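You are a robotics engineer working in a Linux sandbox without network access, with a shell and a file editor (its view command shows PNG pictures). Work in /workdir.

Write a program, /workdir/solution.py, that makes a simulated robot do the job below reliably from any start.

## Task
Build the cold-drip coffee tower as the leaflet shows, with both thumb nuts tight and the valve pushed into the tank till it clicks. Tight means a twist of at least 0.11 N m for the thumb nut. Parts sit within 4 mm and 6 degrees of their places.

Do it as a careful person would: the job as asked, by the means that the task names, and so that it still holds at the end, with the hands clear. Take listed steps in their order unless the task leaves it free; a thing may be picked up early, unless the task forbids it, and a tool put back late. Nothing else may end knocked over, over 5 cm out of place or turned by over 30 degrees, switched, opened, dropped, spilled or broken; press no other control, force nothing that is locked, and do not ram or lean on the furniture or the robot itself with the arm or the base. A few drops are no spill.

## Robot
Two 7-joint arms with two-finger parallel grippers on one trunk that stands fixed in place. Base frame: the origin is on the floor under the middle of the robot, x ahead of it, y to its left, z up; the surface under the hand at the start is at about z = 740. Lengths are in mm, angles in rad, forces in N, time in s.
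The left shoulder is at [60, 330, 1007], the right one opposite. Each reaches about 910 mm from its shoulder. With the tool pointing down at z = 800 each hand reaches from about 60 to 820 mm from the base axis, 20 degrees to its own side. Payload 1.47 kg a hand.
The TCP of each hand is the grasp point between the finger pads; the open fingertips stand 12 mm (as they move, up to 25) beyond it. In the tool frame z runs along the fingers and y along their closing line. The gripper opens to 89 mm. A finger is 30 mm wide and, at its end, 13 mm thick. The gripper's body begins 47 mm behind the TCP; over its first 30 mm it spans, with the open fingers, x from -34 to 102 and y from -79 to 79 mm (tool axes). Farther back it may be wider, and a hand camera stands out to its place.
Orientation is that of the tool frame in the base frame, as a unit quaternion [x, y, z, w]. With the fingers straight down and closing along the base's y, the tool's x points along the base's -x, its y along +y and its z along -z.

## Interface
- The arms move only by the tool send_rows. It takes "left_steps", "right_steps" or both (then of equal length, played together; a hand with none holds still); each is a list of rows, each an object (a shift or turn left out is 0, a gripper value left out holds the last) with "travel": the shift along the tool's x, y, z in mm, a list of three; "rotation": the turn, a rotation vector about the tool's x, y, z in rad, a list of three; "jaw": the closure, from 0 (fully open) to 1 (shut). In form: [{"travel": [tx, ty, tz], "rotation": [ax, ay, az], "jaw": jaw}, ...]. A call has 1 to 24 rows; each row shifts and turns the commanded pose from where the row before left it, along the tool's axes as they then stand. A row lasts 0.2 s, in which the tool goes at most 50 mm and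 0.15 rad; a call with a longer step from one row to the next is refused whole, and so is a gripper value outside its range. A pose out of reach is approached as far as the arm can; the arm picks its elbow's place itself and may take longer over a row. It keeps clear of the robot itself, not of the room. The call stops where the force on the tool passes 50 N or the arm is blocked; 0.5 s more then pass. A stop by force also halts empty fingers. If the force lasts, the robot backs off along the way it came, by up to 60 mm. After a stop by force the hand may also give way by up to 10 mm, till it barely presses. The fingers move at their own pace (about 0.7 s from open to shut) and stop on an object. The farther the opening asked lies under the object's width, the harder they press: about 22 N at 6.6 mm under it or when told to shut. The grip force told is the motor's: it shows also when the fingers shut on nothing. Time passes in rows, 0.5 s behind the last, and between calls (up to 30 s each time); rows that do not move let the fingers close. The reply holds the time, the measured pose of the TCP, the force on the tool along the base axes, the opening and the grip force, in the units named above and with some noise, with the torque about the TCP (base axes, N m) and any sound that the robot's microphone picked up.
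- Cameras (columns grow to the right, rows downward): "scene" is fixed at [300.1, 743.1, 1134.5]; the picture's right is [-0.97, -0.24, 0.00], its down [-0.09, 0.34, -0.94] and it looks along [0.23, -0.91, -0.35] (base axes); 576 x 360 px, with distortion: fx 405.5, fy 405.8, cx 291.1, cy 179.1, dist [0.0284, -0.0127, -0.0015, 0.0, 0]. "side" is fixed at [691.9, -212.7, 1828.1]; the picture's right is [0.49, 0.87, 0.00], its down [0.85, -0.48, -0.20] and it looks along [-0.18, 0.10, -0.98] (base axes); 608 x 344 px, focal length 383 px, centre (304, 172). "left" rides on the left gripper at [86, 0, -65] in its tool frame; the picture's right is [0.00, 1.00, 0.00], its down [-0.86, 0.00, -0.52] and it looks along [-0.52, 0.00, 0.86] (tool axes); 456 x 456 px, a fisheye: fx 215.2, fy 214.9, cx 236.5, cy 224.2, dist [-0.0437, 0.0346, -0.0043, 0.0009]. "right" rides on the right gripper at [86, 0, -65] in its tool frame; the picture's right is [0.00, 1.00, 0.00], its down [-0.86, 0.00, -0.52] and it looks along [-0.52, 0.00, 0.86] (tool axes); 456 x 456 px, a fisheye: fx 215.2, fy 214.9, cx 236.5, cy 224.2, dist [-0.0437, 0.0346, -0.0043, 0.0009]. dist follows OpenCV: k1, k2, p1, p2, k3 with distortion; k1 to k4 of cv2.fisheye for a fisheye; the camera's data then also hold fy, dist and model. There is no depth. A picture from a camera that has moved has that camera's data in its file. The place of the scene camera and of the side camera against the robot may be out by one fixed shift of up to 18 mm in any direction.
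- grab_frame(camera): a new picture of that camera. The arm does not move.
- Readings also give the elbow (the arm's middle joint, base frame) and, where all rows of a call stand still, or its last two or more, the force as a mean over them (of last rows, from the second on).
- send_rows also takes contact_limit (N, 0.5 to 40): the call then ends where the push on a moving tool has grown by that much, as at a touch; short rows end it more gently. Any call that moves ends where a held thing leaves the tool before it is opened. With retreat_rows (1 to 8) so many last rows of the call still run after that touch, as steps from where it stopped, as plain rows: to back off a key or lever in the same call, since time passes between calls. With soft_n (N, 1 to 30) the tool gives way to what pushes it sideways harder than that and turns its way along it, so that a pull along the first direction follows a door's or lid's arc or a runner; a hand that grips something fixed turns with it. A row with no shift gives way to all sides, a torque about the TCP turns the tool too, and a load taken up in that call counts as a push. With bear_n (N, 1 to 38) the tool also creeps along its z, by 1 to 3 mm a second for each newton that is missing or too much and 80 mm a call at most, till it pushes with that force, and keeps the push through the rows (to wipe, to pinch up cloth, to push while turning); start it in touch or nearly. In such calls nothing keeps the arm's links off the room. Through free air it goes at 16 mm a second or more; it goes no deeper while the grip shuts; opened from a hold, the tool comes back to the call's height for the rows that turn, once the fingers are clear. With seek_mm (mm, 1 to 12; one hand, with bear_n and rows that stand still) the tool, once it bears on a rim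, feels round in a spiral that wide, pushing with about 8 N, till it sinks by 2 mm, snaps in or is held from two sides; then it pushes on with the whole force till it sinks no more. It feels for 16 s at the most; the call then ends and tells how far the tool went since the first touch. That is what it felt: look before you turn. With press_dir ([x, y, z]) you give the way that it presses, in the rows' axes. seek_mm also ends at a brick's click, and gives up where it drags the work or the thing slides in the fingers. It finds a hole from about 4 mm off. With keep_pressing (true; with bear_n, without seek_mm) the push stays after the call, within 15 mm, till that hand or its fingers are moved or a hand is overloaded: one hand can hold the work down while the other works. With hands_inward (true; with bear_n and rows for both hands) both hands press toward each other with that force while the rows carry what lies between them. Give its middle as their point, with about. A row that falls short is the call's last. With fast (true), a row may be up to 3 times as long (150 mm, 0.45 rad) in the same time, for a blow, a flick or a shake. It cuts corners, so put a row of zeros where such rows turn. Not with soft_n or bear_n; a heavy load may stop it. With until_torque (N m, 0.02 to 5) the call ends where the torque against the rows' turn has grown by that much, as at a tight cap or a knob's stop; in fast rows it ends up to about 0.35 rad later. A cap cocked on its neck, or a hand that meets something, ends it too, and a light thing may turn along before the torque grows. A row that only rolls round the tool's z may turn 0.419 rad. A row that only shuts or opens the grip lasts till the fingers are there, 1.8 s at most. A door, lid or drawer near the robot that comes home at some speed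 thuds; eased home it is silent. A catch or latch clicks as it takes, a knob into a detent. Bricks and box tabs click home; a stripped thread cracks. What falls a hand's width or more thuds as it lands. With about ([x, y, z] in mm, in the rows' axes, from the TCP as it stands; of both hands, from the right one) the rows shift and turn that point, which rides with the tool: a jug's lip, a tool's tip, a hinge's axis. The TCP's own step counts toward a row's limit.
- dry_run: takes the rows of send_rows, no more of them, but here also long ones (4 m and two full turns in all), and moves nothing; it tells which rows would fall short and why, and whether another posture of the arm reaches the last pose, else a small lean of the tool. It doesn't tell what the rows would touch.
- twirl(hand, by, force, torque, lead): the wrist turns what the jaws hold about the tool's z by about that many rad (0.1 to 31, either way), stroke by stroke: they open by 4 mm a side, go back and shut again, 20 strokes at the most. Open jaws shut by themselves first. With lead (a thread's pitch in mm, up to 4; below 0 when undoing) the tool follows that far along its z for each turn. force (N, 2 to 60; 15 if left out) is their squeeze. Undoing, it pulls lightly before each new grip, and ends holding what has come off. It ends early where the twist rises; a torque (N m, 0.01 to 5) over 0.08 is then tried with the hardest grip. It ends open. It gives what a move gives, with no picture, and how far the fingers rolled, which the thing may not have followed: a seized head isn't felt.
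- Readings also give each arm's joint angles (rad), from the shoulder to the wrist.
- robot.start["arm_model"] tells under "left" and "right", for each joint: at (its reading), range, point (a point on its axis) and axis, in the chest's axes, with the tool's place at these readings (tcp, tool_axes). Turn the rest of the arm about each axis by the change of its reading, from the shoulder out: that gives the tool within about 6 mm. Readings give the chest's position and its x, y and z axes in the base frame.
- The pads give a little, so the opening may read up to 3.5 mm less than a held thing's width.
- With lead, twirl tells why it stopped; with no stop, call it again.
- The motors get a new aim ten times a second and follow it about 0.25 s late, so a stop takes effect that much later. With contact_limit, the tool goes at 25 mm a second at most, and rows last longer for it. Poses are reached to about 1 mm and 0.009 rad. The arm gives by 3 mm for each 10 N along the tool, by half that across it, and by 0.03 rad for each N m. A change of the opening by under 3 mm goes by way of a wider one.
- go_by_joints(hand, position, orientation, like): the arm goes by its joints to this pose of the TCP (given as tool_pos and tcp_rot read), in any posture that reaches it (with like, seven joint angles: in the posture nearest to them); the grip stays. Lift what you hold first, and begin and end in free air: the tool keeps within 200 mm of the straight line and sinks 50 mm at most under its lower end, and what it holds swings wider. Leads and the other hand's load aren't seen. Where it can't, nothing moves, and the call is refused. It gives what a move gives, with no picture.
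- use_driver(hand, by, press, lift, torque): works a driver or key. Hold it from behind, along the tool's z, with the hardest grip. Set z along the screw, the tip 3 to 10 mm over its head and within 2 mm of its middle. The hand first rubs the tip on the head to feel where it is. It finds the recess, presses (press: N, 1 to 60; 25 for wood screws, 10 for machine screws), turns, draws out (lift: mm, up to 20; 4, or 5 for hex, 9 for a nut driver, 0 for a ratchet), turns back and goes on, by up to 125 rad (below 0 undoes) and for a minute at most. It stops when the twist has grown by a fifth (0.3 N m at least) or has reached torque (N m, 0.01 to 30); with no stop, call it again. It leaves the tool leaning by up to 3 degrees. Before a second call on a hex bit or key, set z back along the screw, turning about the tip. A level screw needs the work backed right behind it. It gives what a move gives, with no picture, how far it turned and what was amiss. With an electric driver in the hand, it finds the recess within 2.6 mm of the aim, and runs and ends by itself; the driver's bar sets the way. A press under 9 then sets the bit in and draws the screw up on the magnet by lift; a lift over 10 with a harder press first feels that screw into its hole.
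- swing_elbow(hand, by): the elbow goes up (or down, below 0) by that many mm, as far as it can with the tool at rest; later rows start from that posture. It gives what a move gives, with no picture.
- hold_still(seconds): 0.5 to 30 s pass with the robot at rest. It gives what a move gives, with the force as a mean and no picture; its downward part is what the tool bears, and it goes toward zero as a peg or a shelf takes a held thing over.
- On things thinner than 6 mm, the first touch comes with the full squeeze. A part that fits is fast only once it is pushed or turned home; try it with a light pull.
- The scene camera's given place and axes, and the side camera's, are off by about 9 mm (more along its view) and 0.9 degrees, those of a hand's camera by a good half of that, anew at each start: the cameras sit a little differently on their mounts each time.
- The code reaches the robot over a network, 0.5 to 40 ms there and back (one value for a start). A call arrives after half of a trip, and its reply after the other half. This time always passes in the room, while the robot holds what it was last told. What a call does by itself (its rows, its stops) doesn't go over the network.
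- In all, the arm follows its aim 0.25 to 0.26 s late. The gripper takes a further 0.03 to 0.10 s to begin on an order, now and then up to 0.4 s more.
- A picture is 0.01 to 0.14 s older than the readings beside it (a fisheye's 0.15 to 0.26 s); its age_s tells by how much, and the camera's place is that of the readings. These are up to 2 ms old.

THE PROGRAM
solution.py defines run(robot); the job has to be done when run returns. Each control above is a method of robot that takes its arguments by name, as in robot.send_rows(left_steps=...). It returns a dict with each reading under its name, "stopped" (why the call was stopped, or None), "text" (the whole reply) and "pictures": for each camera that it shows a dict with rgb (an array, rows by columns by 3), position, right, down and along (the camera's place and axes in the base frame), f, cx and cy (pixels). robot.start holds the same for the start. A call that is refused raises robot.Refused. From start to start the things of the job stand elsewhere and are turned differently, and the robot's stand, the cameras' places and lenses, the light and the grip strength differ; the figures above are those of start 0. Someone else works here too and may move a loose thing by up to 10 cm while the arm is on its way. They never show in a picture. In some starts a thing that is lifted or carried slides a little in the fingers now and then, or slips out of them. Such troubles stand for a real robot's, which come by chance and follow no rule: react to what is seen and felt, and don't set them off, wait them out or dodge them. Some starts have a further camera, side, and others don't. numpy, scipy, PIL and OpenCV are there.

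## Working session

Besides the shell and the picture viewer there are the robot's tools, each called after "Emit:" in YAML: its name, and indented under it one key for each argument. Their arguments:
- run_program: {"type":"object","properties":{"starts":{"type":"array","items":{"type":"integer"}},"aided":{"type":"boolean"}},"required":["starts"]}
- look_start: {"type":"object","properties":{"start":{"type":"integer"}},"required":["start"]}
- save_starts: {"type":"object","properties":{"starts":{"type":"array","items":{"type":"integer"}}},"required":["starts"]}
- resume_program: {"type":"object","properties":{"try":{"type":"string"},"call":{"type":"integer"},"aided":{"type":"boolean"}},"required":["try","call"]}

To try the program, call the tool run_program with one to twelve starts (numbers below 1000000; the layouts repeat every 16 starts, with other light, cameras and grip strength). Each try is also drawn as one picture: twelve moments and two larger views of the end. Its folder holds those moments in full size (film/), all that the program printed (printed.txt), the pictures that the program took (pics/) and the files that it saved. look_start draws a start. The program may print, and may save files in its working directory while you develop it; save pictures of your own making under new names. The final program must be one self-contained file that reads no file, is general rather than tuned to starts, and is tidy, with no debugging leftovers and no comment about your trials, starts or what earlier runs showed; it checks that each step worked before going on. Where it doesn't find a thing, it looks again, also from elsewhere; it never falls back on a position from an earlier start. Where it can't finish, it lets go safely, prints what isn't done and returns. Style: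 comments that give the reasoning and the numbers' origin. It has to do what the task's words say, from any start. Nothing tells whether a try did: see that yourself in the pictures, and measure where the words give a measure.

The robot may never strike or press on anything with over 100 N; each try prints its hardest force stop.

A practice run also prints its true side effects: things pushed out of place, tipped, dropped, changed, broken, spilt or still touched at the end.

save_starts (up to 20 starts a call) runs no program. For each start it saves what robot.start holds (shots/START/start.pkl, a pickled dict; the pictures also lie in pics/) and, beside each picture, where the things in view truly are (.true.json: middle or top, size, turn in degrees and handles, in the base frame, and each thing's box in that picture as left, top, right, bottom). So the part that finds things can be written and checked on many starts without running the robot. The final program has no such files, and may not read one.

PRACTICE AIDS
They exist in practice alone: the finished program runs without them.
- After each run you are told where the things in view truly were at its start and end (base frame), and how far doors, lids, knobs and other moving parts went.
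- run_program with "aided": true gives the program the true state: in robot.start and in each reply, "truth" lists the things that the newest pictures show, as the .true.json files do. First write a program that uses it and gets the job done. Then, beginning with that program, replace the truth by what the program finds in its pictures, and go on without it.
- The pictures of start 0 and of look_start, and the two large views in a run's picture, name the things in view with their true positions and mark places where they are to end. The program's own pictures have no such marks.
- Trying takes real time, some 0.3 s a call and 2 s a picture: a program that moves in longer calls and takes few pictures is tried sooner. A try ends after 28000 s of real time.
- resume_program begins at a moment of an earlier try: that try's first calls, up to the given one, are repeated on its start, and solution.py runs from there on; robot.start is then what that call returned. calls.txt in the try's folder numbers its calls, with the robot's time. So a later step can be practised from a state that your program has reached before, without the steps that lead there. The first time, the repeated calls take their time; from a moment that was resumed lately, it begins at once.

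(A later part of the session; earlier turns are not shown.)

View /workdir/view/a.png

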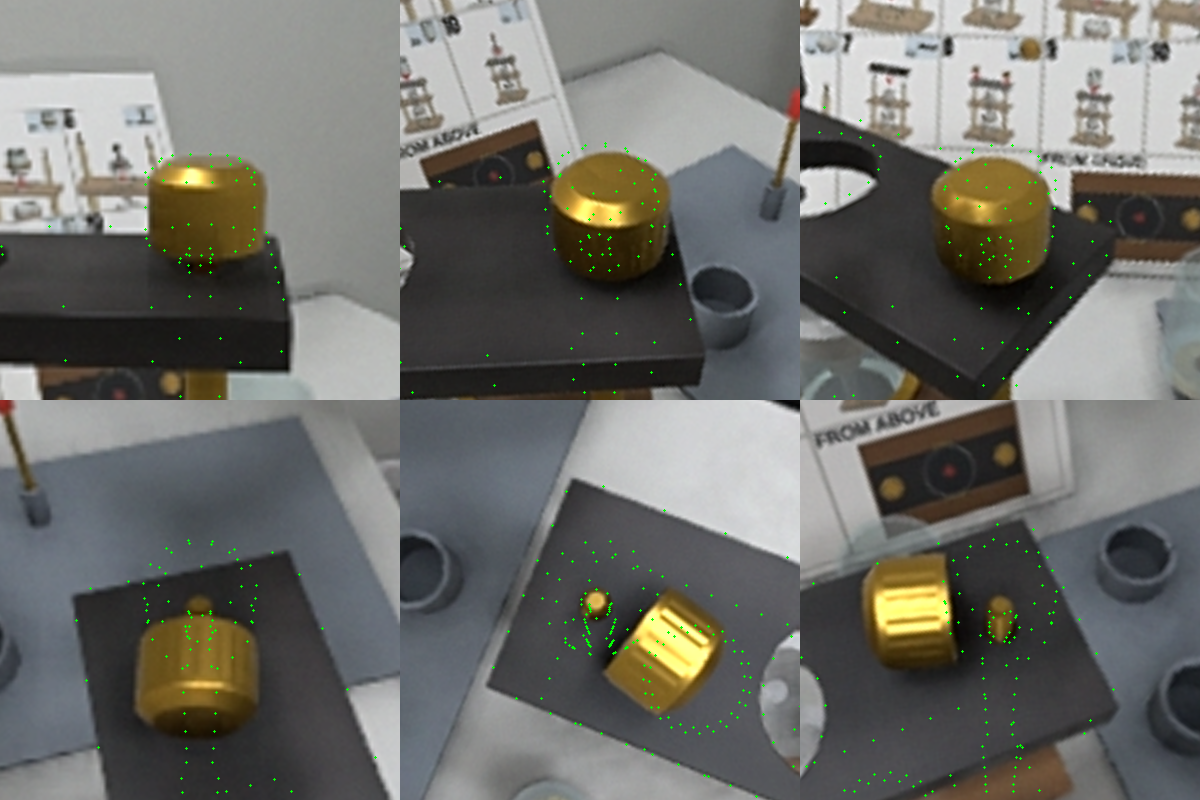

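```bash
cd /workdir; wc -l src/*.py; cat src/60_build.py
```

```text
   112 src/10_geometry.py
   237 src/20_parts.py
   199 src/25_sight.py
    65 src/27_fit.py
   263 src/28_find.py
   212 src/30_arm.py
   124 src/40_world.py
   177 src/45_plan.py
   257 src/50_scout.py
   347 src/60_build.py
  1993 total


# ------------------------------------------------------------------ building

TWIST = 0.16        # N m for the nuts: the 0.11 asked for, and twice the scatter of the torque reading
# Where a part doesn't go in at the measured place, it is tried on a spiral around it, with points about 1 mm
# apart. The spiral reaches 7 mm along the pads, where a load may have slid unseen, and 2 mm across them.
SPIRAL = sorted(((x + 0.6 * (y % 2), y, 0) for x in np.arange(-6, 7) * 1.2 for y in range(-2, 3)),
                key=lambda point: math.hypot(point[0] / 2.5, point[1]))[:41]


class Builder(Scout):
    """Carries out the leaflet's steps."""

    def __init__(self, robot):
        super().__init__(robot)
        self.done = []

    def build(self):
        self.survey()
        self.persist(self.bring_in_reach)
        for step in STEPS:
            self.persist(self.carry_out, step)
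            self.done.append(step)
            print(f"The {step.kind.name} is in place.")

    def carry_out(self, step):
        if len(self.tower) - 1 == len(self.done):
            self.mount(step)
        if step.kind is NUT:
            self.tighten(step, self.tower[-1])

    def persist(self, action, *arguments):
        """Tries an action again and again, with the hands and the world set right in between."""
        patience, upset = 9, False
        while patience > 0:
            try:
                if upset:
                    self.recover()
                return action(*arguments)
            except Setback as setback:
                print(f"Setback: {setback}.")
                # A search of the whole table is long, and worth only one repeat.
                patience, upset = patience - (5 if isinstance(setback, Missing) else 1), True
        raise Setback("the same step has failed again and again")

    def recover(self):
        """Frees the hands after a setback, and looks for what they have lost."""
        for arm in self.arms:
            if arm.load:
                self.put_down(arm)
            elif arm not in self.parked:
                self.withdraw(arm)
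            if arm.fallen:
                fallen, arm.fallen = arm.fallen, None
                self.find_again(fallen)

    def withdraw(self, arm):
        """Backs an empty hand off along its fingers till it has room to open wide, and opens it."""
        backed = arm.tool @ pose(np.outer(np.arange(0, -280, -10), UP))
        free = self.world.room_for(backed, np.vstack([hand(arm.gap), hand(JAW_OPEN)]), (arm.fallen,)) >= GATE_ROOM
        arm.aim = arm.tool
        arm.line(backed[free.argmax()], 12)
        arm.open_to(JAW_OPEN)

    def seat_of(self, step, height):
        """The pose of a part at some height over its place, centred on the part that takes it in."""
        host = self.host_of(step)
        middle = carry(host.pose, np.array([[step.x, 0, TABLE + step.entry - host.pose[2, 3]]]))[0]
        return pose([*middle[:2], TABLE + height], heading_of(self.tower[0].pose) * UP)

    def host_of(self, step):
        return next(thing for thing in self.tower if thing.kind is step.host)

    def mount(self, step):
        """Takes a loose part to its seat, by way of a stop if need be, and checks that it sits there."""
        loose = [thing for thing in self.world.of_kind(step.kind) if thing not in self.tower]
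        part = loose[0] if loose else self.search(step.kind)
        for _ in range(4):
            arm, stop = self.take(part, self.seat_of(step, step.release))
            if stop is None:
                self.insert(arm, step)
                return self.check_seat(arm, step, part)
            self.set_down(arm, [stop])
        raise Setback(f"the {step.kind.name} gets no nearer to its place")

    def take(self, part, seat):
        """Has a close look at a part and lifts it. Returns the arm, and the stop that it is bound for or None."""
        for _ in range(4):
            visit, stop = plan_way(self.world, self.arms, part, seat)
            if not visit:
                self.find_again(part)
                raise Setback(f"no arm could take the {part.kind.name} from where it seemed to lie to its place")
            arm, before = visit.arm, part.pose
            self.go(arm, visit.empty, visit.empty_posture)
            views = self.glance(arm, part)
            lost = [] if self.confirm(part, views) else [part]
            lost += [thing for thing in self.strays(views) if thing is not part]
            for thing in lost:
                self.find_again(thing, views)
            same = not lost and apart(before, part.pose) < 6 and before[:3, 2] @ part.pose[:3, 2] > math.cos(0.07)
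            visit = same and best_visit(self.world, arm, part, turns_of(part.kind, part.pose), visit.hold, TAKING, 0.5)
            if visit:
                self.grasp(visit, part)
                return arm, stop
        raise Setback(f"the {part.kind.name} isn't seen twice in the same place")

    def reach_in(self, visit, gap):
        """Brings the open fingers from their gate to either side of a thing, feeling for anything in the way."""
        arm = visit.arm
        self.go(arm, visit.empty, visit.empty_posture)
        arm.open_to(gap)
        arm.feel(visit.tool)
        if apart(arm.tool, visit.tool) > 5:
            raise Setback("the fingers met something on their way in")

    def grasp(self, visit, part):
        arm = visit.arm
        self.reach_in(visit, part.kind.width + TAKING)
        arm.open_to(0.0)
        if not -4 < arm.gap - part.kind.width < 3:
            width = arm.gap
            arm.open_to(part.kind.width + TAKING)
            raise Setback(f"the fingers shut to {width:.0f} mm, which is not the {part.kind.name}'s width")
        # The pads centre the part between them and square it with themselves.
        grip = inverse(visit.hold)
        grip[[0, 2], 3] += (inverse(arm.tool) @ visit.tool)[[0, 2], 3]
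        arm.load, arm.grip = part, grip
        arm.line(visit.loaded, 8)

    def bring_over(self, arm, places):
        """Carries the load to the gate above the first of some places that its hold allows."""
        for place in places:
            visit = best_visit(self.world, arm, arm.load, turns_of(arm.load.kind, place), inverse(arm.grip), LEAVING, 1.5)
            if visit:
                self.go(arm, visit.loaded, visit.loaded_posture)
                return visit
        raise Setback(f"the {arm.load.kind.name} can't be put in its place as it is held")

    def check_grip(self, arm, views):
        arm.grip = measure_grip(arm.load.kind, arm.grip, [view.from_hand() for view in views])

    def let_go(self, visit):
        arm = visit.arm
        part, arm.load = arm.load, None
        part.pose = arm.tool @ arm.grip
        arm.open_to(part.kind.width + LEAVING)
        arm.line(shifted(arm.aim, (visit.empty - visit.tool)[:3, 3]), 10)
        arm.open_to(JAW_OPEN)

    def set_down(self, arm, places):
        """Stands the load on the table or on a board."""
        # Where the fingertips stand out below a load that has slid, it has to drop the last few millimetres.
        places = [shifted(place, height * UP) for height in (0, 4, 9) for place in places]
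        self.bring_over(arm, places)
        self.check_grip(arm, [self.view(arm)])
        visit, part = self.bring_over(arm, places), arm.load
        arm.feel(shifted(visit.tool, -2 * UP))
        self.let_go(visit)
        part.pose = visit.tool @ arm.grip

    def put_down(self, arm):
        """Gets rid of a load that can't go to its seat: upright on a free place, or else where it came from."""
        self.set_down(arm, resting_places(self.world, self.arms, arm.load) * (arm.load.kind in STEADY) + [arm.load.pose])

    def insert(self, arm, step):
        """Measures the hold and the tower from just above it, and lowers the load into its place."""
        host, part = self.host_of(step), arm.load
        self.bring_over(arm, [self.seat_of(step, step.release)])
        try:
            views = self.glance(arm, host)
            self.check_grip(arm, views)
            if not self.check_tower(views, host):
                self.put_down(arm)
                self.find_tower_again()
                raise Setback("the tower was not where it had been")
            # Fingertips that stand out below a load that has slid may keep it from the last of its way.
            visit = self.bring_over(arm, [self.seat_of(step, step.release + height) for height in (0, 2.5, 5)])
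            arm.clicked = False
            self.lower(visit, step)
            # The pads begin to slip on the valve's knob at about 15 N.
            for force in (8, 13):
                if step.kind is VALVE and not arm.clicked:
                    arm.feel(shifted(arm.aim, -8 * UP), force)
            self.let_go(visit)
        except Slip as slip:
            print(f"Setback: {slip}; it may have fallen into its place.")
            self.withdraw(arm)
            part.pose, arm.fallen = self.seat_of(step, step.release), None
        if step.kind is VALVE and not arm.clicked:
            raise Setback("the valve gave no click")

    def lower(self, visit, step):
        """Lowers the load to its depth by feel: it gives way where it rubs, and tries elsewhere where it stands up."""
        arm, along = visit.arm, np.cross(visit.tool[:3, 1], UP)
        spiral = np.array(SPIRAL) @ [along, np.cross(UP, along), UP]
        depth = TABLE + step.entry - (visit.tool @ arm.grip)[2, 3]
        centre, point, least = np.zeros(3), 0, math.inf
        arm.line(shifted(visit.tool, (depth + 6) * UP), 6)
        for _ in range(2 * len(spiral)):
            offset = (arm.aim - visit.tool)[:3, 3] * [1, 1, 0] * math.isfinite(least)
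            arm.feel(shifted(visit.tool, offset - 2 * UP))
            # A rim stops a part at its entry, and a shoulder at least 10 mm short.
            short = arm.tool[2, 3] - visit.tool[2, 3]
            if short < np.clip(depth / 2, 1.5, 5) or arm.clicked and step.kind is VALVE:
                return
            if short < least - 4:       # it is a stage deeper in than before
                centre, point, least = offset, 0, short
            arm.call("hold_still", seconds=0.5)
            rub = np.array(arm.read("force")) * [1, 1, 0]
            if np.linalg.norm(rub) > 1.5:
                # The arm gives by 0.15 mm a newton; as much again makes some play.
                centre = offset + 0.3 * rub - spiral[point]
            elif point + 1 < len(spiral):
                point += 1
            else:
                break
            arm.line(shifted(arm.aim, 3 * UP))
            arm.feel(shifted(visit.tool, centre + spiral[point] + (short + 3) * UP))
        arm.line(shifted(arm.aim, (visit.loaded - arm.aim)[2, 3] * UP), 6)
        raise Setback(f"the {arm.load.kind.name} stops {short:.0f} mm above its place")

    def check_seat(self, arm, step, part):
        """Looks whether a part that was let go sits within the 4 mm and 6 degrees that are allowed."""
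        guesses = [min(turns_of(part.kind, self.seat_of(step, height)), key=lambda frame: sweep(frame, part.pose))
                   for height in (step.release if step.kind is NUT else step.seat, step.entry)]
        part.pose = guesses[0]
        views = self.glance(arm, part)
        self.check_tower(views, self.host_of(step))
        trials = [Thing(part.kind, guess) for guess in guesses]
        others = [thing for thing in self.world.things if thing is not part]
        for trial in trials:
            fit([trial], views, others, (3, 3, 3, 0.05, 0.05, 0.05))
        marks = [certainty(trial, views, others, by_colour=False) for trial in trials]
        part.pose = trials[np.argmax(marks)].pose
        self.marks = marks
        if max(marks) < 0.6 * SURE:
            self.find_again(part, views)
            raise Setback(f"the {part.kind.name} didn't stay in its place")
        off = apart(part.pose, self.seat_of(step, guesses[0][2, 3] - TABLE))
        if off > 3.5 or lean_of(part.pose) > 5:
            raise Setback(f"the {part.kind.name} sits {off:.0f} mm and {lean_of(part.pose):.0f} degrees off its place")
        self.tower.append(part)

    def upright_visit(self, thing, above, headings):
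        """A visit straight from above, at one of some headings, with the fingertips so many mm over a thing's foot."""
        hold = pose((above + finger_tip(thing.kind.width)) * UP) @ TOOL_DOWN
        frames = pose(thing.pose[:3, 3], np.outer(headings, UP))
        visits = [best_visit(self.world, arm, thing, frames, hold, LEAVING + 2, 0.5) for arm in self.arms]
        return min(filter(None, visits), key=lambda visit: visit.cost + 2 * (visit.arm in self.parked), default=None)

    def tighten(self, step, nut):
        """Turns a nut down its thread, of 1.5 mm pitch, till the twist is reached with the nut on the shelf."""
        for _ in range(2):
            visit = self.upright_visit(nut, 3.5, np.arange(24) * math.pi / 12)
            if not visit:
                raise Setback("no arm reaches the nut from straight above")
            arm = visit.arm
            if arm in self.parked:
                self.go(arm, visit.empty, visit.empty_posture)
                self.check_tower(self.glance(arm, nut), nut)
        self.reach_in(visit, NUT.width + LEAVING + 2)
        # The nut takes four turns; each call makes two and a half.
        for _ in range(5):
            tight = "rose to the torque" in arm.call("twirl", hand=arm.side, by=15, torque=TWIST, lead=1.5)["text"]
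            if tight:
                break
            # The tool follows the thread even where the nut doesn't; it must not come down on the shelf.
            arm.aim = arm.tool
            arm.line(shifted(arm.aim, max(0.0, TABLE + step.seat + visit.hold[2, 3] - arm.aim[2, 3]) * UP))
        nut.pose = pose((arm.tool @ inverse(visit.hold))[:3, 3])
        self.withdraw(arm)
        views = self.glance(arm, nut)
        self.check_tower(views, self.tower[0])
        fit([nut], views, self.world.things, (2, 2, 3, 0.01, 0.01, 0.01))
        high = nut.pose[2, 3] - TABLE - step.seat
        if not tight or high > 2.5:
            raise Setback(f"the nut is {'tight' if tight else 'loose'}, {high:.0f} mm above the shelf")

    def bring_in_reach(self):
        """Slides the stand nearer, as little as will do, if no arm could turn one of the nuts from straight above."""
        stand = self.tower[0]
        # The TCP is 297 mm over the table when the open fingers are well clear of a nut on its rod.
        nuts = pose([[x, 0, 297] for x in POSTS]) @ TOOL_DOWN

        def stretch(shift):
            return np.min([arm.stretch(shifted(stand.pose @ nuts, shift)) for arm in self.arms], 0).max()

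        shifts = sorted(np.mgrid[-140:141:5, -140:141:5, 0:1].reshape(3, -1).T, key=np.linalg.norm)
        if stretch(0) > REACH - 5:
            # The stand turns a little as it is pulled, so it is brought farther where there is room.
            if not any(stretch(shift) < REACH - spare and self.slide_stand(shift)
                       for spare in (18, 8) for shift in shifts):
                print("There is no room to slide the stand nearer.")
            elif stretch(0) > REACH - 5:
                raise Setback("the stand is still too far off")

    def slide_stand(self, shift):
        """Pulls the stand along by its leading rod, if its way is free."""
        stand = self.tower[0]
        way = pose(np.linspace(shift / 8, shift, 8))
        # The base's outline is held 9 mm up, so that the table keeps its distance and a board doesn't.
        if self.world.room_for(way @ shifted(stand.pose, 9 * UP), STAND.balls(np.eye(4)), (stand,)).min() < 8:
            return False
        place = pose([max(POSTS, key=lambda x: x * stand.pose[:3, 0] @ shift), 0, 195])
        # The fingers close along the pull, so that they keep the stand from tipping.
        headings = math.atan2(shift[1], shift[0]) + np.array([-0.5, 0.5]) * math.pi
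        visit = self.upright_visit(Thing(HANDLE, stand.pose @ place), 0.0, headings)
        if not visit:
            return False
        arm = visit.arm
        self.go(arm, visit.empty, visit.empty_posture)
        if not self.check_tower(self.glance(arm, stand), stand):
            self.find_tower_again()
            raise Setback("the stand was not where it had been")
        self.reach_in(self.upright_visit(Thing(HANDLE, stand.pose @ place), 0.0, headings) or visit, HANDLE.width + 9)
        arm.open_to(0.0)
        start = arm.tool
        arm.feel(shifted(arm.aim, shift), 15)
        stand.pose = shifted(stand.pose, (arm.tool - start)[:3, 3] * [1, 1, 0])
        arm.open_to(HANDLE.width + 9)
        self.withdraw(arm)
        self.find_tower_again()
        return True

    def finish(self):
        """Leaves the hands empty and out of the way, and tells what is not done."""
        for arm in self.arms:
            try:
                if arm.load:
                    self.put_down(arm)
                if arm not in self.parked:
                    self.withdraw(arm)
                    self.park(arm)
            except (Setback, self.robot.Refused) as setback:
                print(f"The {arm.side} hand can't be taken out of the way: {setback}.")
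        left = [step.kind.name for step in STEPS if step not in self.done]
        print("Not done: " + ", ".join(left) + "." if left else "The tower is built.")


def run(robot):
    builder = Builder(robot)
    try:
        builder.build()
    except (Setback, robot.Refused) as setback:
        print(f"Giving up: {setback}.")
    builder.finish()
```

```bash
cd /workdir; cat src/00*.py src/10_geometry.py src/20_parts.py
```

```text
import copy
import functools
import itertools
import math
import re

import cv2
import numpy as np
from scipy.optimize import least_squares
from scipy.sparse.csgraph import dijkstra
from scipy.spatial.transform import Rotation

UP = np.array([0.0, 0.0, 1.0])
TABLE = 740.0       # the height of the table top, as the robot's description gives it


class Setback(Exception):
    """A step did not work out, but may at another try; the text says what was seen or felt."""


class Missing(Setback):
    """A thing is not to be seen anywhere on the table."""

    def __init__(self, kind):
        super().__init__(f"the {kind.name} is nowhere to be seen")


class Slip(Setback):
    """A load has left the fingers."""


# ------------------------------------------------------------------ geometry
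# A pose is a 4 x 4 matrix in mm; most helpers also take stacks of them.

def unit(v):
    v = np.asarray(v, float)
    return v / (np.linalg.norm(v, axis=-1, keepdims=True) + 1e-12)


def pose(position=(0, 0, 0), turn=(0, 0, 0)):
    """The pose with this position and rotation vector."""
    position, turn = np.broadcast_arrays(np.asarray(position, float), np.asarray(turn, float))
    out = np.zeros(position.shape[:-1] + (4, 4))
    out[..., :3, :3] = Rotation.from_rotvec(turn.reshape(-1, 3).copy()).as_matrix().reshape(out[..., :3, :3].shape)
    out[..., :3, 3] = position
    out[..., 3, 3] = 1.0
    return out


def spin(angle):
    """A turn about z."""
    return pose(turn=np.multiply.outer(angle, UP))


def pitch(angle):
    """A turn about y."""
    return pose(turn=np.multiply.outer(angle, [0.0, 1.0, 0.0]))


def inverse(frame):
    return np.linalg.inv(frame)


def shifted(frame, by):
    """The pose moved by a vector of the base frame."""
    out = np.array(frame)
    out[..., :3, 3] += by
    return out


def carry(frame, points):
    """Points (n x 3) given in a frame, in that frame's parent."""
    return points @ np.swapaxes(frame[..., :3, :3], -1, -2) + frame[..., None, :3, 3]


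def turn_between(a, b):
    """The rotation vector, in base axes, that takes orientation a to b."""
    step = b[..., :3, :3] @ np.swapaxes(a[..., :3, :3], -1, -2)
    return Rotation.from_matrix(step.reshape(-1, 3, 3)).as_rotvec().reshape(step.shape[:-1])


def along_axis(position, axis):
    """The pose whose z is the axis, reached from upright by the shortest turn."""
    axis = unit(axis)
    about = np.cross(UP, axis) + [1e-9, 0, 0]
    return pose(position, unit(about) * np.arccos(np.clip(axis[..., 2:], -1, 1)))


def lean_of(frame):
    """The angle of a pose's z from the vertical, in degrees."""
    return math.degrees(math.acos(np.clip(frame[2, 2], -1, 1)))


def heading_of(frame):
    return math.atan2(frame[1, 0], frame[0, 0])


def apart(a, b):
    return float(np.linalg.norm(a[:3, 3] - b[:3, 3]))


def sweep(a, b):
    """About how far the hand's outermost point, 110 mm from the TCP, goes between two poses."""
    cosine = (np.sum(a[..., :3, :3] * b[..., :3, :3], (-1, -2)) - 1) / 2
    return np.linalg.norm((a - b)[..., :3, 3], axis=-1) + 110 * np.arccos(np.clip(cosine, -1, 1))


def steps_between(a, b, step):
    """Poses on the straight way from a to b, at most step mm and 0.12 rad apart; a is left out."""
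    shift, turn = (b - a)[:3, 3], a[:3, :3].T @ turn_between(a, b)
    count = max(1, math.ceil(np.linalg.norm(shift) / step), math.ceil(np.linalg.norm(turn) / 0.12))
    return [shifted(a @ pose(turn=turn * i / count), shift * i / count) for i in range(1, count + 1)]


# ------------------------------------------------------------------ shapes

# What a surface looks like; each is one bit in a picture's colour map. Glass has no colour.
GLASS, BRASS, WOOD, RED, DARK, SLATE, PALE, PAPER = 0, 1, 2, 4, 8, 16, 32, 64


def circle(radius, z, count=None):
    """Points on a level circle, each with its tangent: n x 6."""
    count = count or 8 + 2 * int(radius / 4)
    angles = (np.arange(count) + 0.5) * 2 * math.pi / count
    cos, sin = np.cos(angles), np.sin(angles)
    return np.c_[radius * cos, radius * sin, np.full(count, z), -sin, cos, np.zeros(count)]


class Rod:
    """An upright cylinder, tube (with bore) or cone (with top, its upper radius).

    shows names those of its edges that stand out in pictures: foot, side, top and bore.
    """

    def __init__(self, radius, low, high, colour, shows="", bore=0.0, top=None, x=0.0, y=0.0):
        top = radius if top is None else top
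        self.colour, self.bore, self.core = colour, bore, min(radius, top)
        self.centre = np.array([x, y, (low + high) / 2])
        self.half = np.array([max(radius, top)] * 2 + [(high - low) / 2])
        shift, slope = np.array([x, y, 0.0]), (top - radius) / (high - low)
        rings = {"foot": (radius, low), "top": (top, high), "bore": (bore, high)}
        self.edges = [circle(*rings[name]) + np.r_[shift, 0, 0, 0] for name in rings if name in shows]
        count = 2 + min(4, int((high - low) / 10))
        heights = low + (np.arange(count) + 0.5) / count * (high - low)
        self.sides = [(x, y, z, radius + slope * (z - low), slope, side)
                      for z in heights for side in (-1, 1) if "side" in shows]
        # Spots on the surface, each with its normal; faces under 5 mm wide blur into their neighbours.
        around = circle(1, 0, 10)[:, :3]
        spots = [np.c_[around * (radius + top) / 2 + self.centre, around]] * (high - low > 5)
        spots += [np.c_[around * (end + bore) / 2 + shift + z * UP, 0 * around + up * UP]
                  for end, z, up in ((top, high, 1), (radius, low, -1)) if end - bore > 3]
        self.spots = np.vstack(spots)
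        self.skin = shift + np.vstack([circle(radius + slope * (z - low), z, 12 if top > 8 else 4)[:, :3]
                                       for z in np.linspace(low, high, 2 + int((high - low) / 20))])

    def sideways(self, points):
        return np.hypot(points[..., 0], points[..., 1]) - self.half[0]

    def crossing(self, points, rays, enter, leave):
        """Whether rays meet the wall between two of their parameters."""
        x, y, dx, dy = points[..., 0], points[..., 1], rays[..., 0], rays[..., 1]
        nearest = np.clip(-(x * dx + y * dy) / (dx * dx + dy * dy), enter, leave)
        near, first, last = ((x + t * dx) ** 2 + (y + t * dy) ** 2 for t in (nearest, enter, leave))
        return (near < (self.core - 0.5) ** 2) & (np.maximum(first, last) > (self.bore + 0.5) ** 2)


class Slab:
    """A box; shows names the edges that stand out in pictures: foot and top.

    Where its edges are rounded off, the top ones show lower by bevel.
    """

    def __init__(self, length, width, low, high, colour, shows="", bevel=0.0, x=0.0, y=0.0):
        self.colour, self.sides = colour, []
        self.centre = np.array([x, y, (low + high) / 2])
        self.half = np.array([length, width, high - low]) / 2
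        counts = [2 + int(math.sqrt(size) / 1.6) for size in (length, width)]
        xs, ys = ((np.arange(n) + 0.5) / n * 2 - 1 for n in counts)
        rim = np.array([(u, side, 1, 1, 0, 0) for u in xs for side in (-1, 1)]
                       + [(side, v, 1, 0, 1, 0) for v in ys for side in (-1, 1)])
        self.edges = [rim * [length / 2, width / 2, z, 1, 1, 1] + [x, y, 0, 0, 0, 0]
                      for name, z in (("foot", low), ("top", high - bevel)) if name in shows]
        self.spots = np.array([(*self.centre + self.half * (u, v, 1), *UP) for u in xs for v in ys[[0, -1]]])
        self.skin = self.centre + self.half * np.array(
            [(u, v, w) for u in np.linspace(-1, 1, 9) for v in (-1, 0, 1) for w in (-1, 1)])

    def sideways(self, points):
        x, y = (np.abs(points[..., i]) - self.half[i] for i in (0, 1))
        return np.hypot(np.maximum(x, 0), np.maximum(y, 0)) + np.minimum(np.maximum(x, y), 0)

    def crossing(self, points, rays, enter, leave):
        for axis in (0, 1):
            enter, leave = clip_rays(points[..., axis], rays[..., axis], self.half[axis], enter, leave)
        return enter < leave


def clip_rays(start, rate, half, enter, leave):
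    """Narrows the rays' parameters to a layer; 0.5 mm of skin is spared, so a face doesn't hide itself."""
    middle, reach = -start / rate, float(half - 0.5) / np.abs(rate)
    return np.maximum(enter, middle - reach), np.minimum(leave, middle + reach)


def resting(*ways):
    """Ways to lie, each (degrees from upright, height over the table), as the spots that at_rest takes."""
    return np.array([(0, 0, 0, height, math.radians(lean), 0) for lean, height in ways])


class Kind:
    """A kind of thing, built of solids around its own z, with z = 0 at its foot.

    The first solid, the key, gives the thing away in pictures, where at least the share tinge of it
    shows its colour; waist numbers the solid that is gripped. rests lists the ways in which the thing
    can lie. marks are further edges on it.
    """

    def __init__(self, name, solids, rests=((0, 0),), marks=(), waist=0, tinge=0.55, round_=True):
        self.name, self.solids, self.tinge, self.round = name, solids, tinge, round_
        self.rests = resting(*rests)
        self.edges = np.vstack([edge for solid in solids for edge in solid.edges] + list(marks))
        self.sides = np.array([side for solid in solids for side in solid.sides]).reshape(-1, 6)
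        self.skin = np.vstack([solid.skin for solid in solids])
        self.middle = (self.skin.min(0) + self.skin.max(0)) / 2
        self.size = np.linalg.norm(self.skin - self.middle, axis=1).max()
        self.key, self.waist = solids[0], solids[waist]
        self.width = 2 * self.waist.half[1]
        self.spots = np.vstack([solid.spots for solid in solids[:None if round_ else 1] if solid.colour == self.key.colour])

    def distance(self, points):
        """Signed distance of points, given in the thing's frame, from it."""
        best = np.inf
        for solid in self.solids:
            local = points - solid.centre
            side, end = solid.sideways(local), np.abs(local[..., 2]) - solid.half[2]
            outside = np.hypot(np.maximum(side, 0), np.maximum(end, 0))
            best = np.minimum(best, outside + np.minimum(np.maximum(side, end), 0))
        return best

    def hides(self, points, eye):
        """Whether the thing stands between points and an eye, all given in its frame."""
        points = points.astype(np.float32)
        rays, hidden = (eye + 1e-3 - points).astype(np.float32), np.zeros(points.shape[:-1], bool)
        for solid in self.solids:
            if solid.colour != GLASS:
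                local = points - solid.centre.astype(np.float32)
                enter, leave = clip_rays(local[..., 2], rays[..., 2], solid.half[2], 0.0, 1.0)
                hidden |= (enter < leave) & solid.crossing(local, rays, enter, leave)
        return hidden

    def outline(self, eyes):
        """Edge points and their tangents (n x k x 6) as eyes (n x 1 x 3) in the thing's frame see them."""
        x, y, z, radius, slope, side = self.sides.T
        dx, dy = eyes[..., 0] - x, eyes[..., 1] - y
        # A cone's side turns out of sight where its normal is square to the line of sight.
        cosine = (radius + slope * (eyes[..., 2] - z)) / np.hypot(dx, dy)
        angle = np.arctan2(dy, dx) + side * np.arccos(np.clip(cosine, -1, 1))
        cos, sin = np.cos(angle), np.sin(angle)
        sides = np.stack([x + radius * cos, y + radius * sin, z + 0 * cos, slope * cos, slope * sin, 1 + 0 * cos], -1)
        fixed = np.broadcast_to(self.edges, (len(eyes),) + self.edges.shape)
        return np.hstack([fixed, sides]), np.hstack([np.ones(fixed.shape[:2], bool), np.abs(cosine) < 0.9])

    def balls(self, frame):
        return np.c_[carry(frame, self.skin), np.zeros(len(self.skin))]


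class Thing:
    """A thing of some kind, at the pose where it was last seen."""

    def __init__(self, kind, frame):
        self.kind, self.pose = kind, frame

    @property
    def middle(self):
        return self.pose[:3, :3] @ self.kind.middle + self.pose[:3, 3]


# ------------------------------------------------------------------ the things
# All sizes are in mm, measured on the parts in close pictures.

POSTS = (-66.0, 66.0)       # the stand's two rods, along its x


def leaning(*angles):
    return [(angle, 0) for angle in angles]


def shelf(name, colour, hole):
    holes = [circle(20.5, 11)] + [circle(hole, 11) + [x, 0, 0, 0, 0, 0] for x in POSTS]
    return Kind(name, [Slab(168, 58, 0, 11, colour, "top foot")], rests=((0, 20), (0, 8), (0, 0)), marks=holes, round_=False)


def board(name, fittings):
    return Kind(name, [Slab(320, 240, 0, 8, SLATE, "top", bevel=1.3)] + fittings, round_=False)


STAND = Kind("stand", [Slab(174.2, 109.2, 0, 22, WOOD, "top foot", bevel=0.8),
                       Rod(34, 22, 28, BRASS, "top bore", bore=30)]
             + [Rod(radius, low, high, BRASS, "side", x=x) for x in POSTS
                for radius, low, high in ((7.25, 22, 135), (4.75, 135, 225), (2.5, 225, 248))],
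             round_=False)
OAK_SHELF, BLACK_SHELF = shelf("oak shelf", WOOD, 5.75), shelf("black shelf", DARK, 3.75)
CARAFE = Kind("carafe", [Rod(28.3, 59, 69, WOOD, "top foot", bore=28), Rod(28, 0, 75, GLASS, "top foot side")],
              rests=leaning(0, 90), waist=1)
CHAMBER = Kind("grounds chamber", [Rod(26, 36, 40, BRASS, "top foot bore", bore=20), Rod(3.3, 0, 9, GLASS),
                                   Rod(3.3, 9, 18, GLASS, top=20), Rod(20.1, 18, 70, GLASS, "top side")],
               rests=leaning(0, 48, 72, 102), waist=3)
FILTER = Kind("filter disc", [Rod(16, 0, 4, PALE, "top"), Rod(2.5, 4, 25, PALE, "side"),
                              Rod(5.8, 25, 38, PALE, "top side")], rests=leaning(0, 106), waist=2)
SPREADER = Kind("drip spreader", [Rod(21, 7, 17.3, PALE, "top foot side"), Rod(16, 0, 7, PALE, "foot")],
                marks=[circle(15, 17.3)], rests=leaning(0, 180))
NUT = Kind("thumb nut", [Rod(12.25, 0, 15.3, BRASS, "top foot side"), Rod(12.25, 15.3, 18.2, BRASS, "top", top=9.1)],
           marks=[circle(2.8, 0)], rests=leaning(0, 90))
TANK = Kind("water tank", [Rod(19.8, 15, 27.3, BRASS, "top bore side", bore=8), Rod(11, 7, 15, BRASS, top=19.8),
                           Rod(2, 0, 7, BRASS, top=4), Rod(29.3, 27.3, 97.3, GLASS, "top foot side")],
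            rests=leaning(0, 51, 90), waist=3, tinge=0.12)
VALVE = Kind("drip valve", [Rod(5.7, 103, 122.7, RED, "top foot side"), Rod(2.9, 14, 103, BRASS, "side"),
                            Rod(3.7, 6, 14, DARK, "top foot side"), Rod(1, 0, 6, DARK, top=3.7)], rests=leaning(0, 89))
LID = Kind("tank lid", [Rod(29, 7, 17.2, DARK, "foot side bore", bore=6.75), Rod(25, 0, 7, DARK, "foot")],
           marks=[circle(29, 15.5), circle(27.3, 17.2)], rests=leaning(0, 180))
SHELF_BOARD = board("shelf board", [Slab(50, 10, 8, 20, SLATE, x=x, y=y) for x in (15, 110) for y in (-42, 42)])
GLASS_BOARD = board("glassware board", [Rod(8.5, 8, 44, SLATE, "top side", x=60, y=-60),
                                        Rod(25, 8, 36, SLATE, "top bore", bore=20, x=110, y=48),
                                        Rod(25, 8, 44, SLATE, "top bore", bore=20, x=2, y=63)])
# The leaflet's frame lies in the sheet, at its lower edge; the dark picture "from above" gives it away.
LEAFLET = Kind("leaflet", [Slab(107.5, 68, -2, 1, DARK | WOOD, "top", x=120.5, y=49),
                           Slab(420, 306, -6, 0, PAPER, "top", y=153)], rests=((60, -3),), round_=False)
TRAY = Kind("scrap tray", [Slab(170, 140, 0, 30, RED, "top")], round_=False)
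# The top of a rod's middle length as something to grip; it is made wider, to tell it from the stand as an obstacle.
HANDLE = Kind("rod", [Rod(9, 0, 30, BRASS, "top")])
PLATFORMS, SHELVES = (SHELF_BOARD, GLASS_BOARD, STAND), (OAK_SHELF, BLACK_SHELF)
STEADY = *SHELVES, CARAFE, FILTER, SPREADER, NUT, LID       # these stand safely on their own feet


class Step:
    """A part, the part that takes it in, and where: x along the stand, heights of its foot over the table.

    At entry the foot first meets the tower and at seat it ends; at release, if given, the fingers let go.
    """

    def __init__(self, kind, host, entry, seat, release=None, x=0.0):
        self.kind, self.host, self.entry, self.seat, self.x = kind, host, entry, seat, x
        self.release = seat if release is None else release


# The leaflet's steps 2 to 11; step 1 is the stand itself. The fingers don't fit into the chamber, so the
# filter drops the last of its way. A nut is let go where its thread begins.
STEPS = (Step(CARAFE, STAND, 29, 22), Step(OAK_SHELF, STAND, 248, 135), Step(CHAMBER, OAK_SHELF, 146, 110),
         Step(FILTER, CHAMBER, 180, 131, release=155), Step(SPREADER, CHAMBER, 180, 173),
         Step(BLACK_SHELF, STAND, 248, 225), *(Step(NUT, STAND, 248, 236, release=241.7, x=x) for x in POSTS),
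         Step(TANK, BLACK_SHELF, 236, 209), Step(VALVE, TANK, 236, 217), Step(LID, TANK, 340, 299))cat: 'src/00*.py': No such file or directory
```

```bash
cd /workdir; cat src/25_sight.py src/27_fit.py
```

```text
# ------------------------------------------------------------------ pictures

class Camera:
    """A hand camera: its lens, how it really sits on its mount, and its colour cast."""

    def __init__(self, picture):
        self.focal = np.array([picture["f"], picture["fy"]], np.float32)
        self.centre = np.array([picture["cx"], picture["cy"]], np.float32)
        self.bend = [float(k) for k in picture["dist"][::-1]] + [1.0]
        self.mount = np.eye(4)      # from the given pose to the true one
        self.white = None           # the table's colour as this camera shows it

    def pixels(self, points):
        """Where points given in the camera's frame show: the fisheye model of cv2."""
        points = points.astype(np.float32)
        across = np.hypot(points[..., 0], points[..., 1]) + 1e-6
        angle = np.minimum(np.arctan2(across, points[..., 2]), 1.5)
        scale = 0.0
        for k in self.bend:
            scale = scale * angle * angle + k
        return points[..., :2] * (scale * angle / across)[..., None] * self.focal + self.centre

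    def rays(self, pixels):
        flat = (pixels - self.centre) / self.focal
        angle = bent = np.linalg.norm(flat, axis=1)
        for _ in range(8):
            angle = bent / np.polyval(self.bend, angle ** 2)
        return np.c_[unit(flat) * np.sin(angle)[:, None], np.cos(angle)]

    def calibrate(self, views):
        """Finds the mount's error from features that several views share, and the colour cast.

        The rays to one feature from two places must lie in one plane with those places.
        """
        sift, matcher, found = cv2.SIFT_create(contrastThreshold=0.015), cv2.BFMatcher(), []
        for view in views:
            grey = cv2.resize(cv2.cvtColor(view.rgb, cv2.COLOR_RGB2GRAY), None, fx=1.5, fy=1.5)
            free = cv2.erode(view.free.astype(np.uint8), np.ones((7, 7)))
            keys, looks = sift.detectAndCompute(grey, cv2.resize(free, grey.shape[::-1]))
            # SIFT counts from a corner a quarter of a pixel off; resizing counts from the picture's edge.
            found.append((self.rays((np.array([key.pt for key in keys]) + 0.25) / 1.5 - 0.5), looks))
        pairs = np.array([(i, j, *found[i][0][best.queryIdx], *found[j][0][best.trainIdx])
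                          for i in range(len(views)) for j in range(i) if apart(views[i].given, views[j].given) > 30
                          for best, second in matcher.knnMatch(found[i][1], found[j][1], k=2)
                          if best.distance < 0.7 * second.distance])
        first, second = pairs[:, :2].astype(int).T
        given = np.array([view.given for view in views])

        def misses(error):
            poses = given @ pose(error[:3], error[3:] / 200)
            a = np.einsum("nij,nj->ni", poses[first, :3, :3], pairs[:, 2:5])
            b = np.einsum("nij,nj->ni", poses[second, :3, :3], pairs[:, 5:])
            base = poses[first, :3, 3] - poses[second, :3, 3]
            spread = np.linalg.norm(np.hstack([np.cross(a, base), np.cross(b, base)]), axis=1)
            return np.append(self.focal[0] * np.sum(np.cross(a, b) * base, 1) / spread, error / 30)

        error = np.zeros(6)
        for tolerance in (3, 1, 0.3):
            error = least_squares(misses, error, loss="cauchy", f_scale=tolerance).x
        self.mount = pose(error[:3], error[3:] / 200)
        # The lit table top is the brightest large surface under the hands.
        table = np.mgrid[420:760:10, -600:500:10, TABLE:TABLE + 1].reshape(3, -1).T
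        colours = np.vstack([view.rgb[rows[free], columns[free]] for view in views
                             for rows, columns, free in [view.cells(table)]]).astype(float)
        self.white = np.median(colours[colours.sum(1) > np.percentile(colours.sum(1), 70)], axis=0)


class View:
    """One picture from a hand camera."""

    def __init__(self, camera, picture, tool, gap):
        self.camera, self.rgb = camera, picture["rgb"]
        axes = Rotation.from_matrix(np.array([picture["right"], picture["down"], picture["along"]]).T)
        self.given = pose(picture["position"], axes.as_rotvec())
        self.tool, self.gap = tool, gap
        self.mask_hand()
        self.colours = self.grain = None

    @property
    def pose(self):
        return self.given @ self.camera.mount

    def pixels(self, points):
        frame = self.pose
        return self.camera.pixels((points - frame[:3, 3]) @ frame[:3, :3])

    def blot(self, mask, points):
        """Clears a mask over a convex body, and a pixel beyond."""
        hull = cv2.convexHull(self.pixels(points).round().astype(np.int32))
        cv2.polylines(cv2.fillConvexPoly(mask, hull, 0), [hull], True, 0, 2)

    def mask_hand(self, load=None):
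        """Marks as free what is neither beyond the lens's rim nor behind the hand or its load (tool frame)."""
        free = np.zeros(self.rgb.shape[:2], np.uint8)
        cv2.circle(free, tuple(int(c) for c in self.camera.centre), int(1.055 * self.camera.focal[0]), 1, -1)
        bodies = [carry(load.pose, solid.skin) for solid in load.kind.solids] if load else []
        for corners in hand_outline(self.gap) + bodies:
            self.blot(free, carry(self.tool, corners))
        free[[0, 1, -2, -1]] = free[:, [0, 1, -2, -1]] = 0
        self.free = free > 0

    def from_hand(self):
        """The same view in the tool's frame, in which a load stands still."""
        view = copy.copy(self)
        view.given, view.tool = inverse(self.tool) @ self.given, np.eye(4)
        view.mask_hand()
        return view

    def develop(self, load=None):
        """Works out the maps of colours and of edge directions, once the camera is calibrated."""
        self.mask_hand(load)
        picture = cv2.GaussianBlur(self.rgb.astype(np.float32), None, 0.7) / self.camera.white.astype(np.float32)
        # Edges are kept as doubled angles, so that their sign is of no account; from 2.5 % a pixel on they count alike.
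        dx, dy = (cv2.Sobel(np.log(picture + 0.08), -1, *order, scale=1 / 8) for order in ((1, 0), (0, 1)))
        xx, yy, xy = (cv2.GaussianBlur(product.mean(2), None, 0.6) for product in (dx * dx, dy * dy, dx * dy))
        norm = cv2.dilate(xx + yy, np.ones((5, 5))) + 0.02 ** 2
        self.grain = (127 * np.dstack([yy - xx, -2 * xy]) / norm[..., None]).astype(np.int8)
        red, green, blue = np.moveaxis(picture + 1e-3, 2, 0)
        # In units of the table's colour the hue is about 0.3 for brass, 0.57 for wood and 0.95 for red.
        warmth, hue = 1 - blue / red, (red - green) / np.maximum(red - blue, 1e-3)
        plain, busy = (red > 0.42) & (np.abs(warmth) < 0.1), cv2.blur(xx + yy, (3, 3)) > 0.03 ** 2
        self.colours = (BRASS * ((warmth > 0.15) & (hue < 0.46)) + RED * ((warmth > 0.3) & (hue > 0.76))
                        + WOOD * ((warmth > 0.22) & (np.abs(hue - 0.61) < 0.15))
                        + DARK * ((red < 0.43) & (warmth < 0.15)) + SLATE * ((red > 0.33) & (warmth < -0.08))
                        + PAPER * plain + PALE * (busy & (red > 0.35) & (warmth < 0.1))).astype(np.uint8)

    def cells(self, points):
        """The rows and columns at which points show, and whether the picture is free there."""
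        columns, rows = np.moveaxis(np.clip(self.pixels(points) + 0.5, 0, len(self.rgb) - 1).astype(np.intp), -1, 0)
        return rows, columns, self.free[rows, columns]

    def unexplained(self, things):
        """The free part of the picture, less what some things fill; a board's top is left, for what lies on it."""
        open_ = self.free.astype(np.uint8)
        for thing in things:
            for solid in thing.kind.solids:
                if solid.colour == SLATE and solid is thing.kind.key:
                    corners = solid.centre + solid.half * [[-1, -1, 1], [1, -1, 1], [1, 1, 1], [-1, 1, 1]]
                    rim = np.linspace(corners, np.roll(corners, -1, 0), 8).swapaxes(0, 1).reshape(-1, 3)
                    cv2.polylines(open_, [self.pixels(carry(thing.pose, rim)).round().astype(np.int32)], True, 0, 7)
                elif solid.colour != GLASS and thing.kind is not SHELF_BOARD:
                    self.blot(open_, carry(thing.pose, solid.skin))
        return open_

    def unhidden(self, points, things):
        """Which of some points (n x 3) none of the things hides."""
        eye, clear = self.pose[:3, 3], np.ones(len(points), bool)
        for thing in in_the_way(things, eye, points):
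            back = inverse(thing.pose)
            clear &= ~thing.kind.hides(carry(back, points), carry(back, eye[None]))
        return clear

    def edges_of(self, kind, frame, others, reach):
        """Looks for a thing's edges within reach mm of where they should show.

        Returns for each point that should show: the point, the direction in which it was sought,
        how far along that the edge lies (99 for none), and the pixels that a millimetre makes there.
        """
        eye = self.pose[:3, 3]
        local_eye = carry(inverse(frame), eye[None])
        outline, shown = (part[0] for part in kind.outline(local_eye[None]))
        points, tangents = carry(frame, outline[:, :3]), outline[:, 3:] @ frame[:3, :3].T
        shown = shown & ~kind.hides(outline[:, :3], local_eye) & self.unhidden(points, others)
        points, tangents = points[shown], unit(tangents[shown])
        normals = unit(np.cross(points - eye, tangents))
        scale = self.camera.focal[0] / np.linalg.norm(points - eye, axis=1)
        steps = np.maximum(reach, 1.6 / scale)[:, None] * np.linspace(-1.25, 1.25, 21)
        # Three profiles side by side, a pixel apart, are averaged against the grain.
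        aside = tangents[:, None] / scale[:, None, None] * np.array([-1, 0, 1])[:, None, None, None]
        samples = points[:, None] + steps[..., None] * normals[:, None] + aside
        free = self.cells(samples[1, :, 4:17:6])[2].all(1)
        if not free.any():
            return points[free], normals[free], scale[free], scale[free]
        pixels = self.pixels(samples[:, free]).astype(np.float32)
        picture = self.rgb.astype(np.float32)
        profile = sum(cv2.remap(picture, row, None, cv2.INTER_CUBIC) for row in pixels) / 3
        points, normals, scale, steps = points[free], normals[free], scale[free], steps[free]
        stride = steps[:, 1] - steps[:, 0]
        slope = np.linalg.norm(profile[:, 2:] - profile[:, :-2], axis=2) / (2 * stride * scale)[:, None]
        slope /= profile.mean((1, 2))[:, None] + 10
        before, here, after = slope[:, :-2], slope[:, 1:-1], slope[:, 2:]
        # A faint edge close by beats a strong one farther off; under 2 % a pixel is grain or shadow.
        merit = np.sqrt(here) * ((here >= before) & (here > after) & (here > 0.02))
        merit *= np.exp(-1.2 * np.linspace(-1, 1, 17) ** 2)
        each, best = np.arange(len(merit)), merit.argmax(1)
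        fine = ((after - before) / (2 * (2 * here - before - after) + 1e-9))[each, best]
        return points, normals, np.where(merit[each, best] > 0, steps[each, best + 2] + fine * stride, 99.0), scale


def in_the_way(things, eye, points):
    """Those things that come near the lines of sight from an eye to some points."""
    if not len(points):
        return []
    middle = points.mean(0)
    spread, way = np.linalg.norm(points - middle, axis=1).max(), middle - eye
    return [thing for thing in things for away in [thing.middle - eye]
            if np.linalg.norm(away - np.clip(away @ way / (way @ way), 0, 1) * way) < thing.kind.size + spread]


# ------------------------------------------------------------------ fitting shapes to edges

def edge_equations(thing, pivot, view, others, reach):
    """One equation for each edge found, in pixels: the rates of a small move of the thing
    (shift and turn about a pivot, base axes), those of the camera on its mount, and the miss.
    """
    others = [other for other in others if other is not thing]
    points, normals, misses, scale = view.edges_of(thing.kind, thing.pose, others, reach)
    camera = view.pose
    own = np.hstack([normals, np.cross(points - pivot, normals)])
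    mount = -np.hstack([normals @ camera[:3, :3], np.cross(points - camera[:3, 3], normals) @ camera[:3, :3]])
    return np.c_[own, mount, misses] * scale[:, None]


def robust_step(rates, misses, stiffness, pull, tolerance):
    """Least squares that shrugs off misses of more than about tolerance, with a prior."""
    step = np.zeros(rates.shape[1])
    for widen in (2.5, 1.5, 1, 1):
        weighted = rates.T / (1 + ((misses - rates @ step) / (widen * tolerance)) ** 2) ** 2
        step = np.linalg.solve(weighted @ rates + stiffness, weighted @ misses + stiffness @ pull)
    return step


def nudge(things, step):
    """Shifts some things together, and turns them about the first one's middle."""
    move = pose(things[0].middle + step[:3], step[3:]) @ pose(-things[0].middle)
    for thing in things:
        thing.pose = move @ thing.pose


def fit(things, views, others, doubt, reaches=(3, 2, 1.2, 1.2)):
    """Draws some things, as one body, onto their edges in some views.

    doubt tells how far they may be off, in mm along and in rad about the axes.
    """
    stiffness, moved = np.diag(1 / np.square(doubt)), np.zeros(6)
    for reach in reaches:
        rows = np.vstack([edge_equations(thing, things[0].middle, view, others, reach)
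                          for thing in things for view in views])
        step = robust_step(rows[:, :6], rows[:, 12], stiffness, -moved, 0.6 * reach)
        nudge(things, step)
        moved += step


def refine_mount(camera, views, things, others):
    """Refines a camera's mount on things of known size that stand flat at a known height.

    Shared features alone leave the scale and the height some millimetres in doubt.
    """
    views = [view for view in views if view.camera is camera]
    count, moved = len(things), np.zeros(6)
    for reach in (4, 3, 2, 1.2, 1.2):
        rates, misses = [], []
        for i, thing in enumerate(things):
            rows = np.vstack([edge_equations(thing, thing.middle, view, others, reach) for view in views])
            rates.append(np.hstack([rows[:, 6:12], np.kron(np.eye(count)[i], rows[:, [0, 1, 5]])]))
            misses.append(rows[:, 12])
        stiffness = np.diag(1 / np.square([3, 3, 3, 0.002, 0.002, 0.002] + [5, 5, 0.1] * count))
        step = robust_step(np.vstack(rates), np.hstack(misses), stiffness, np.r_[-moved, np.zeros(3 * count)], 0.4 * reach)
        camera.mount = camera.mount @ pose(step[:3], step[3:6])
        moved += step[:6]
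        for thing, (x, y, turn) in zip(things, step[6:].reshape(-1, 3)):
            nudge([thing], np.array([x, y, 0, 0, 0, turn]))
```

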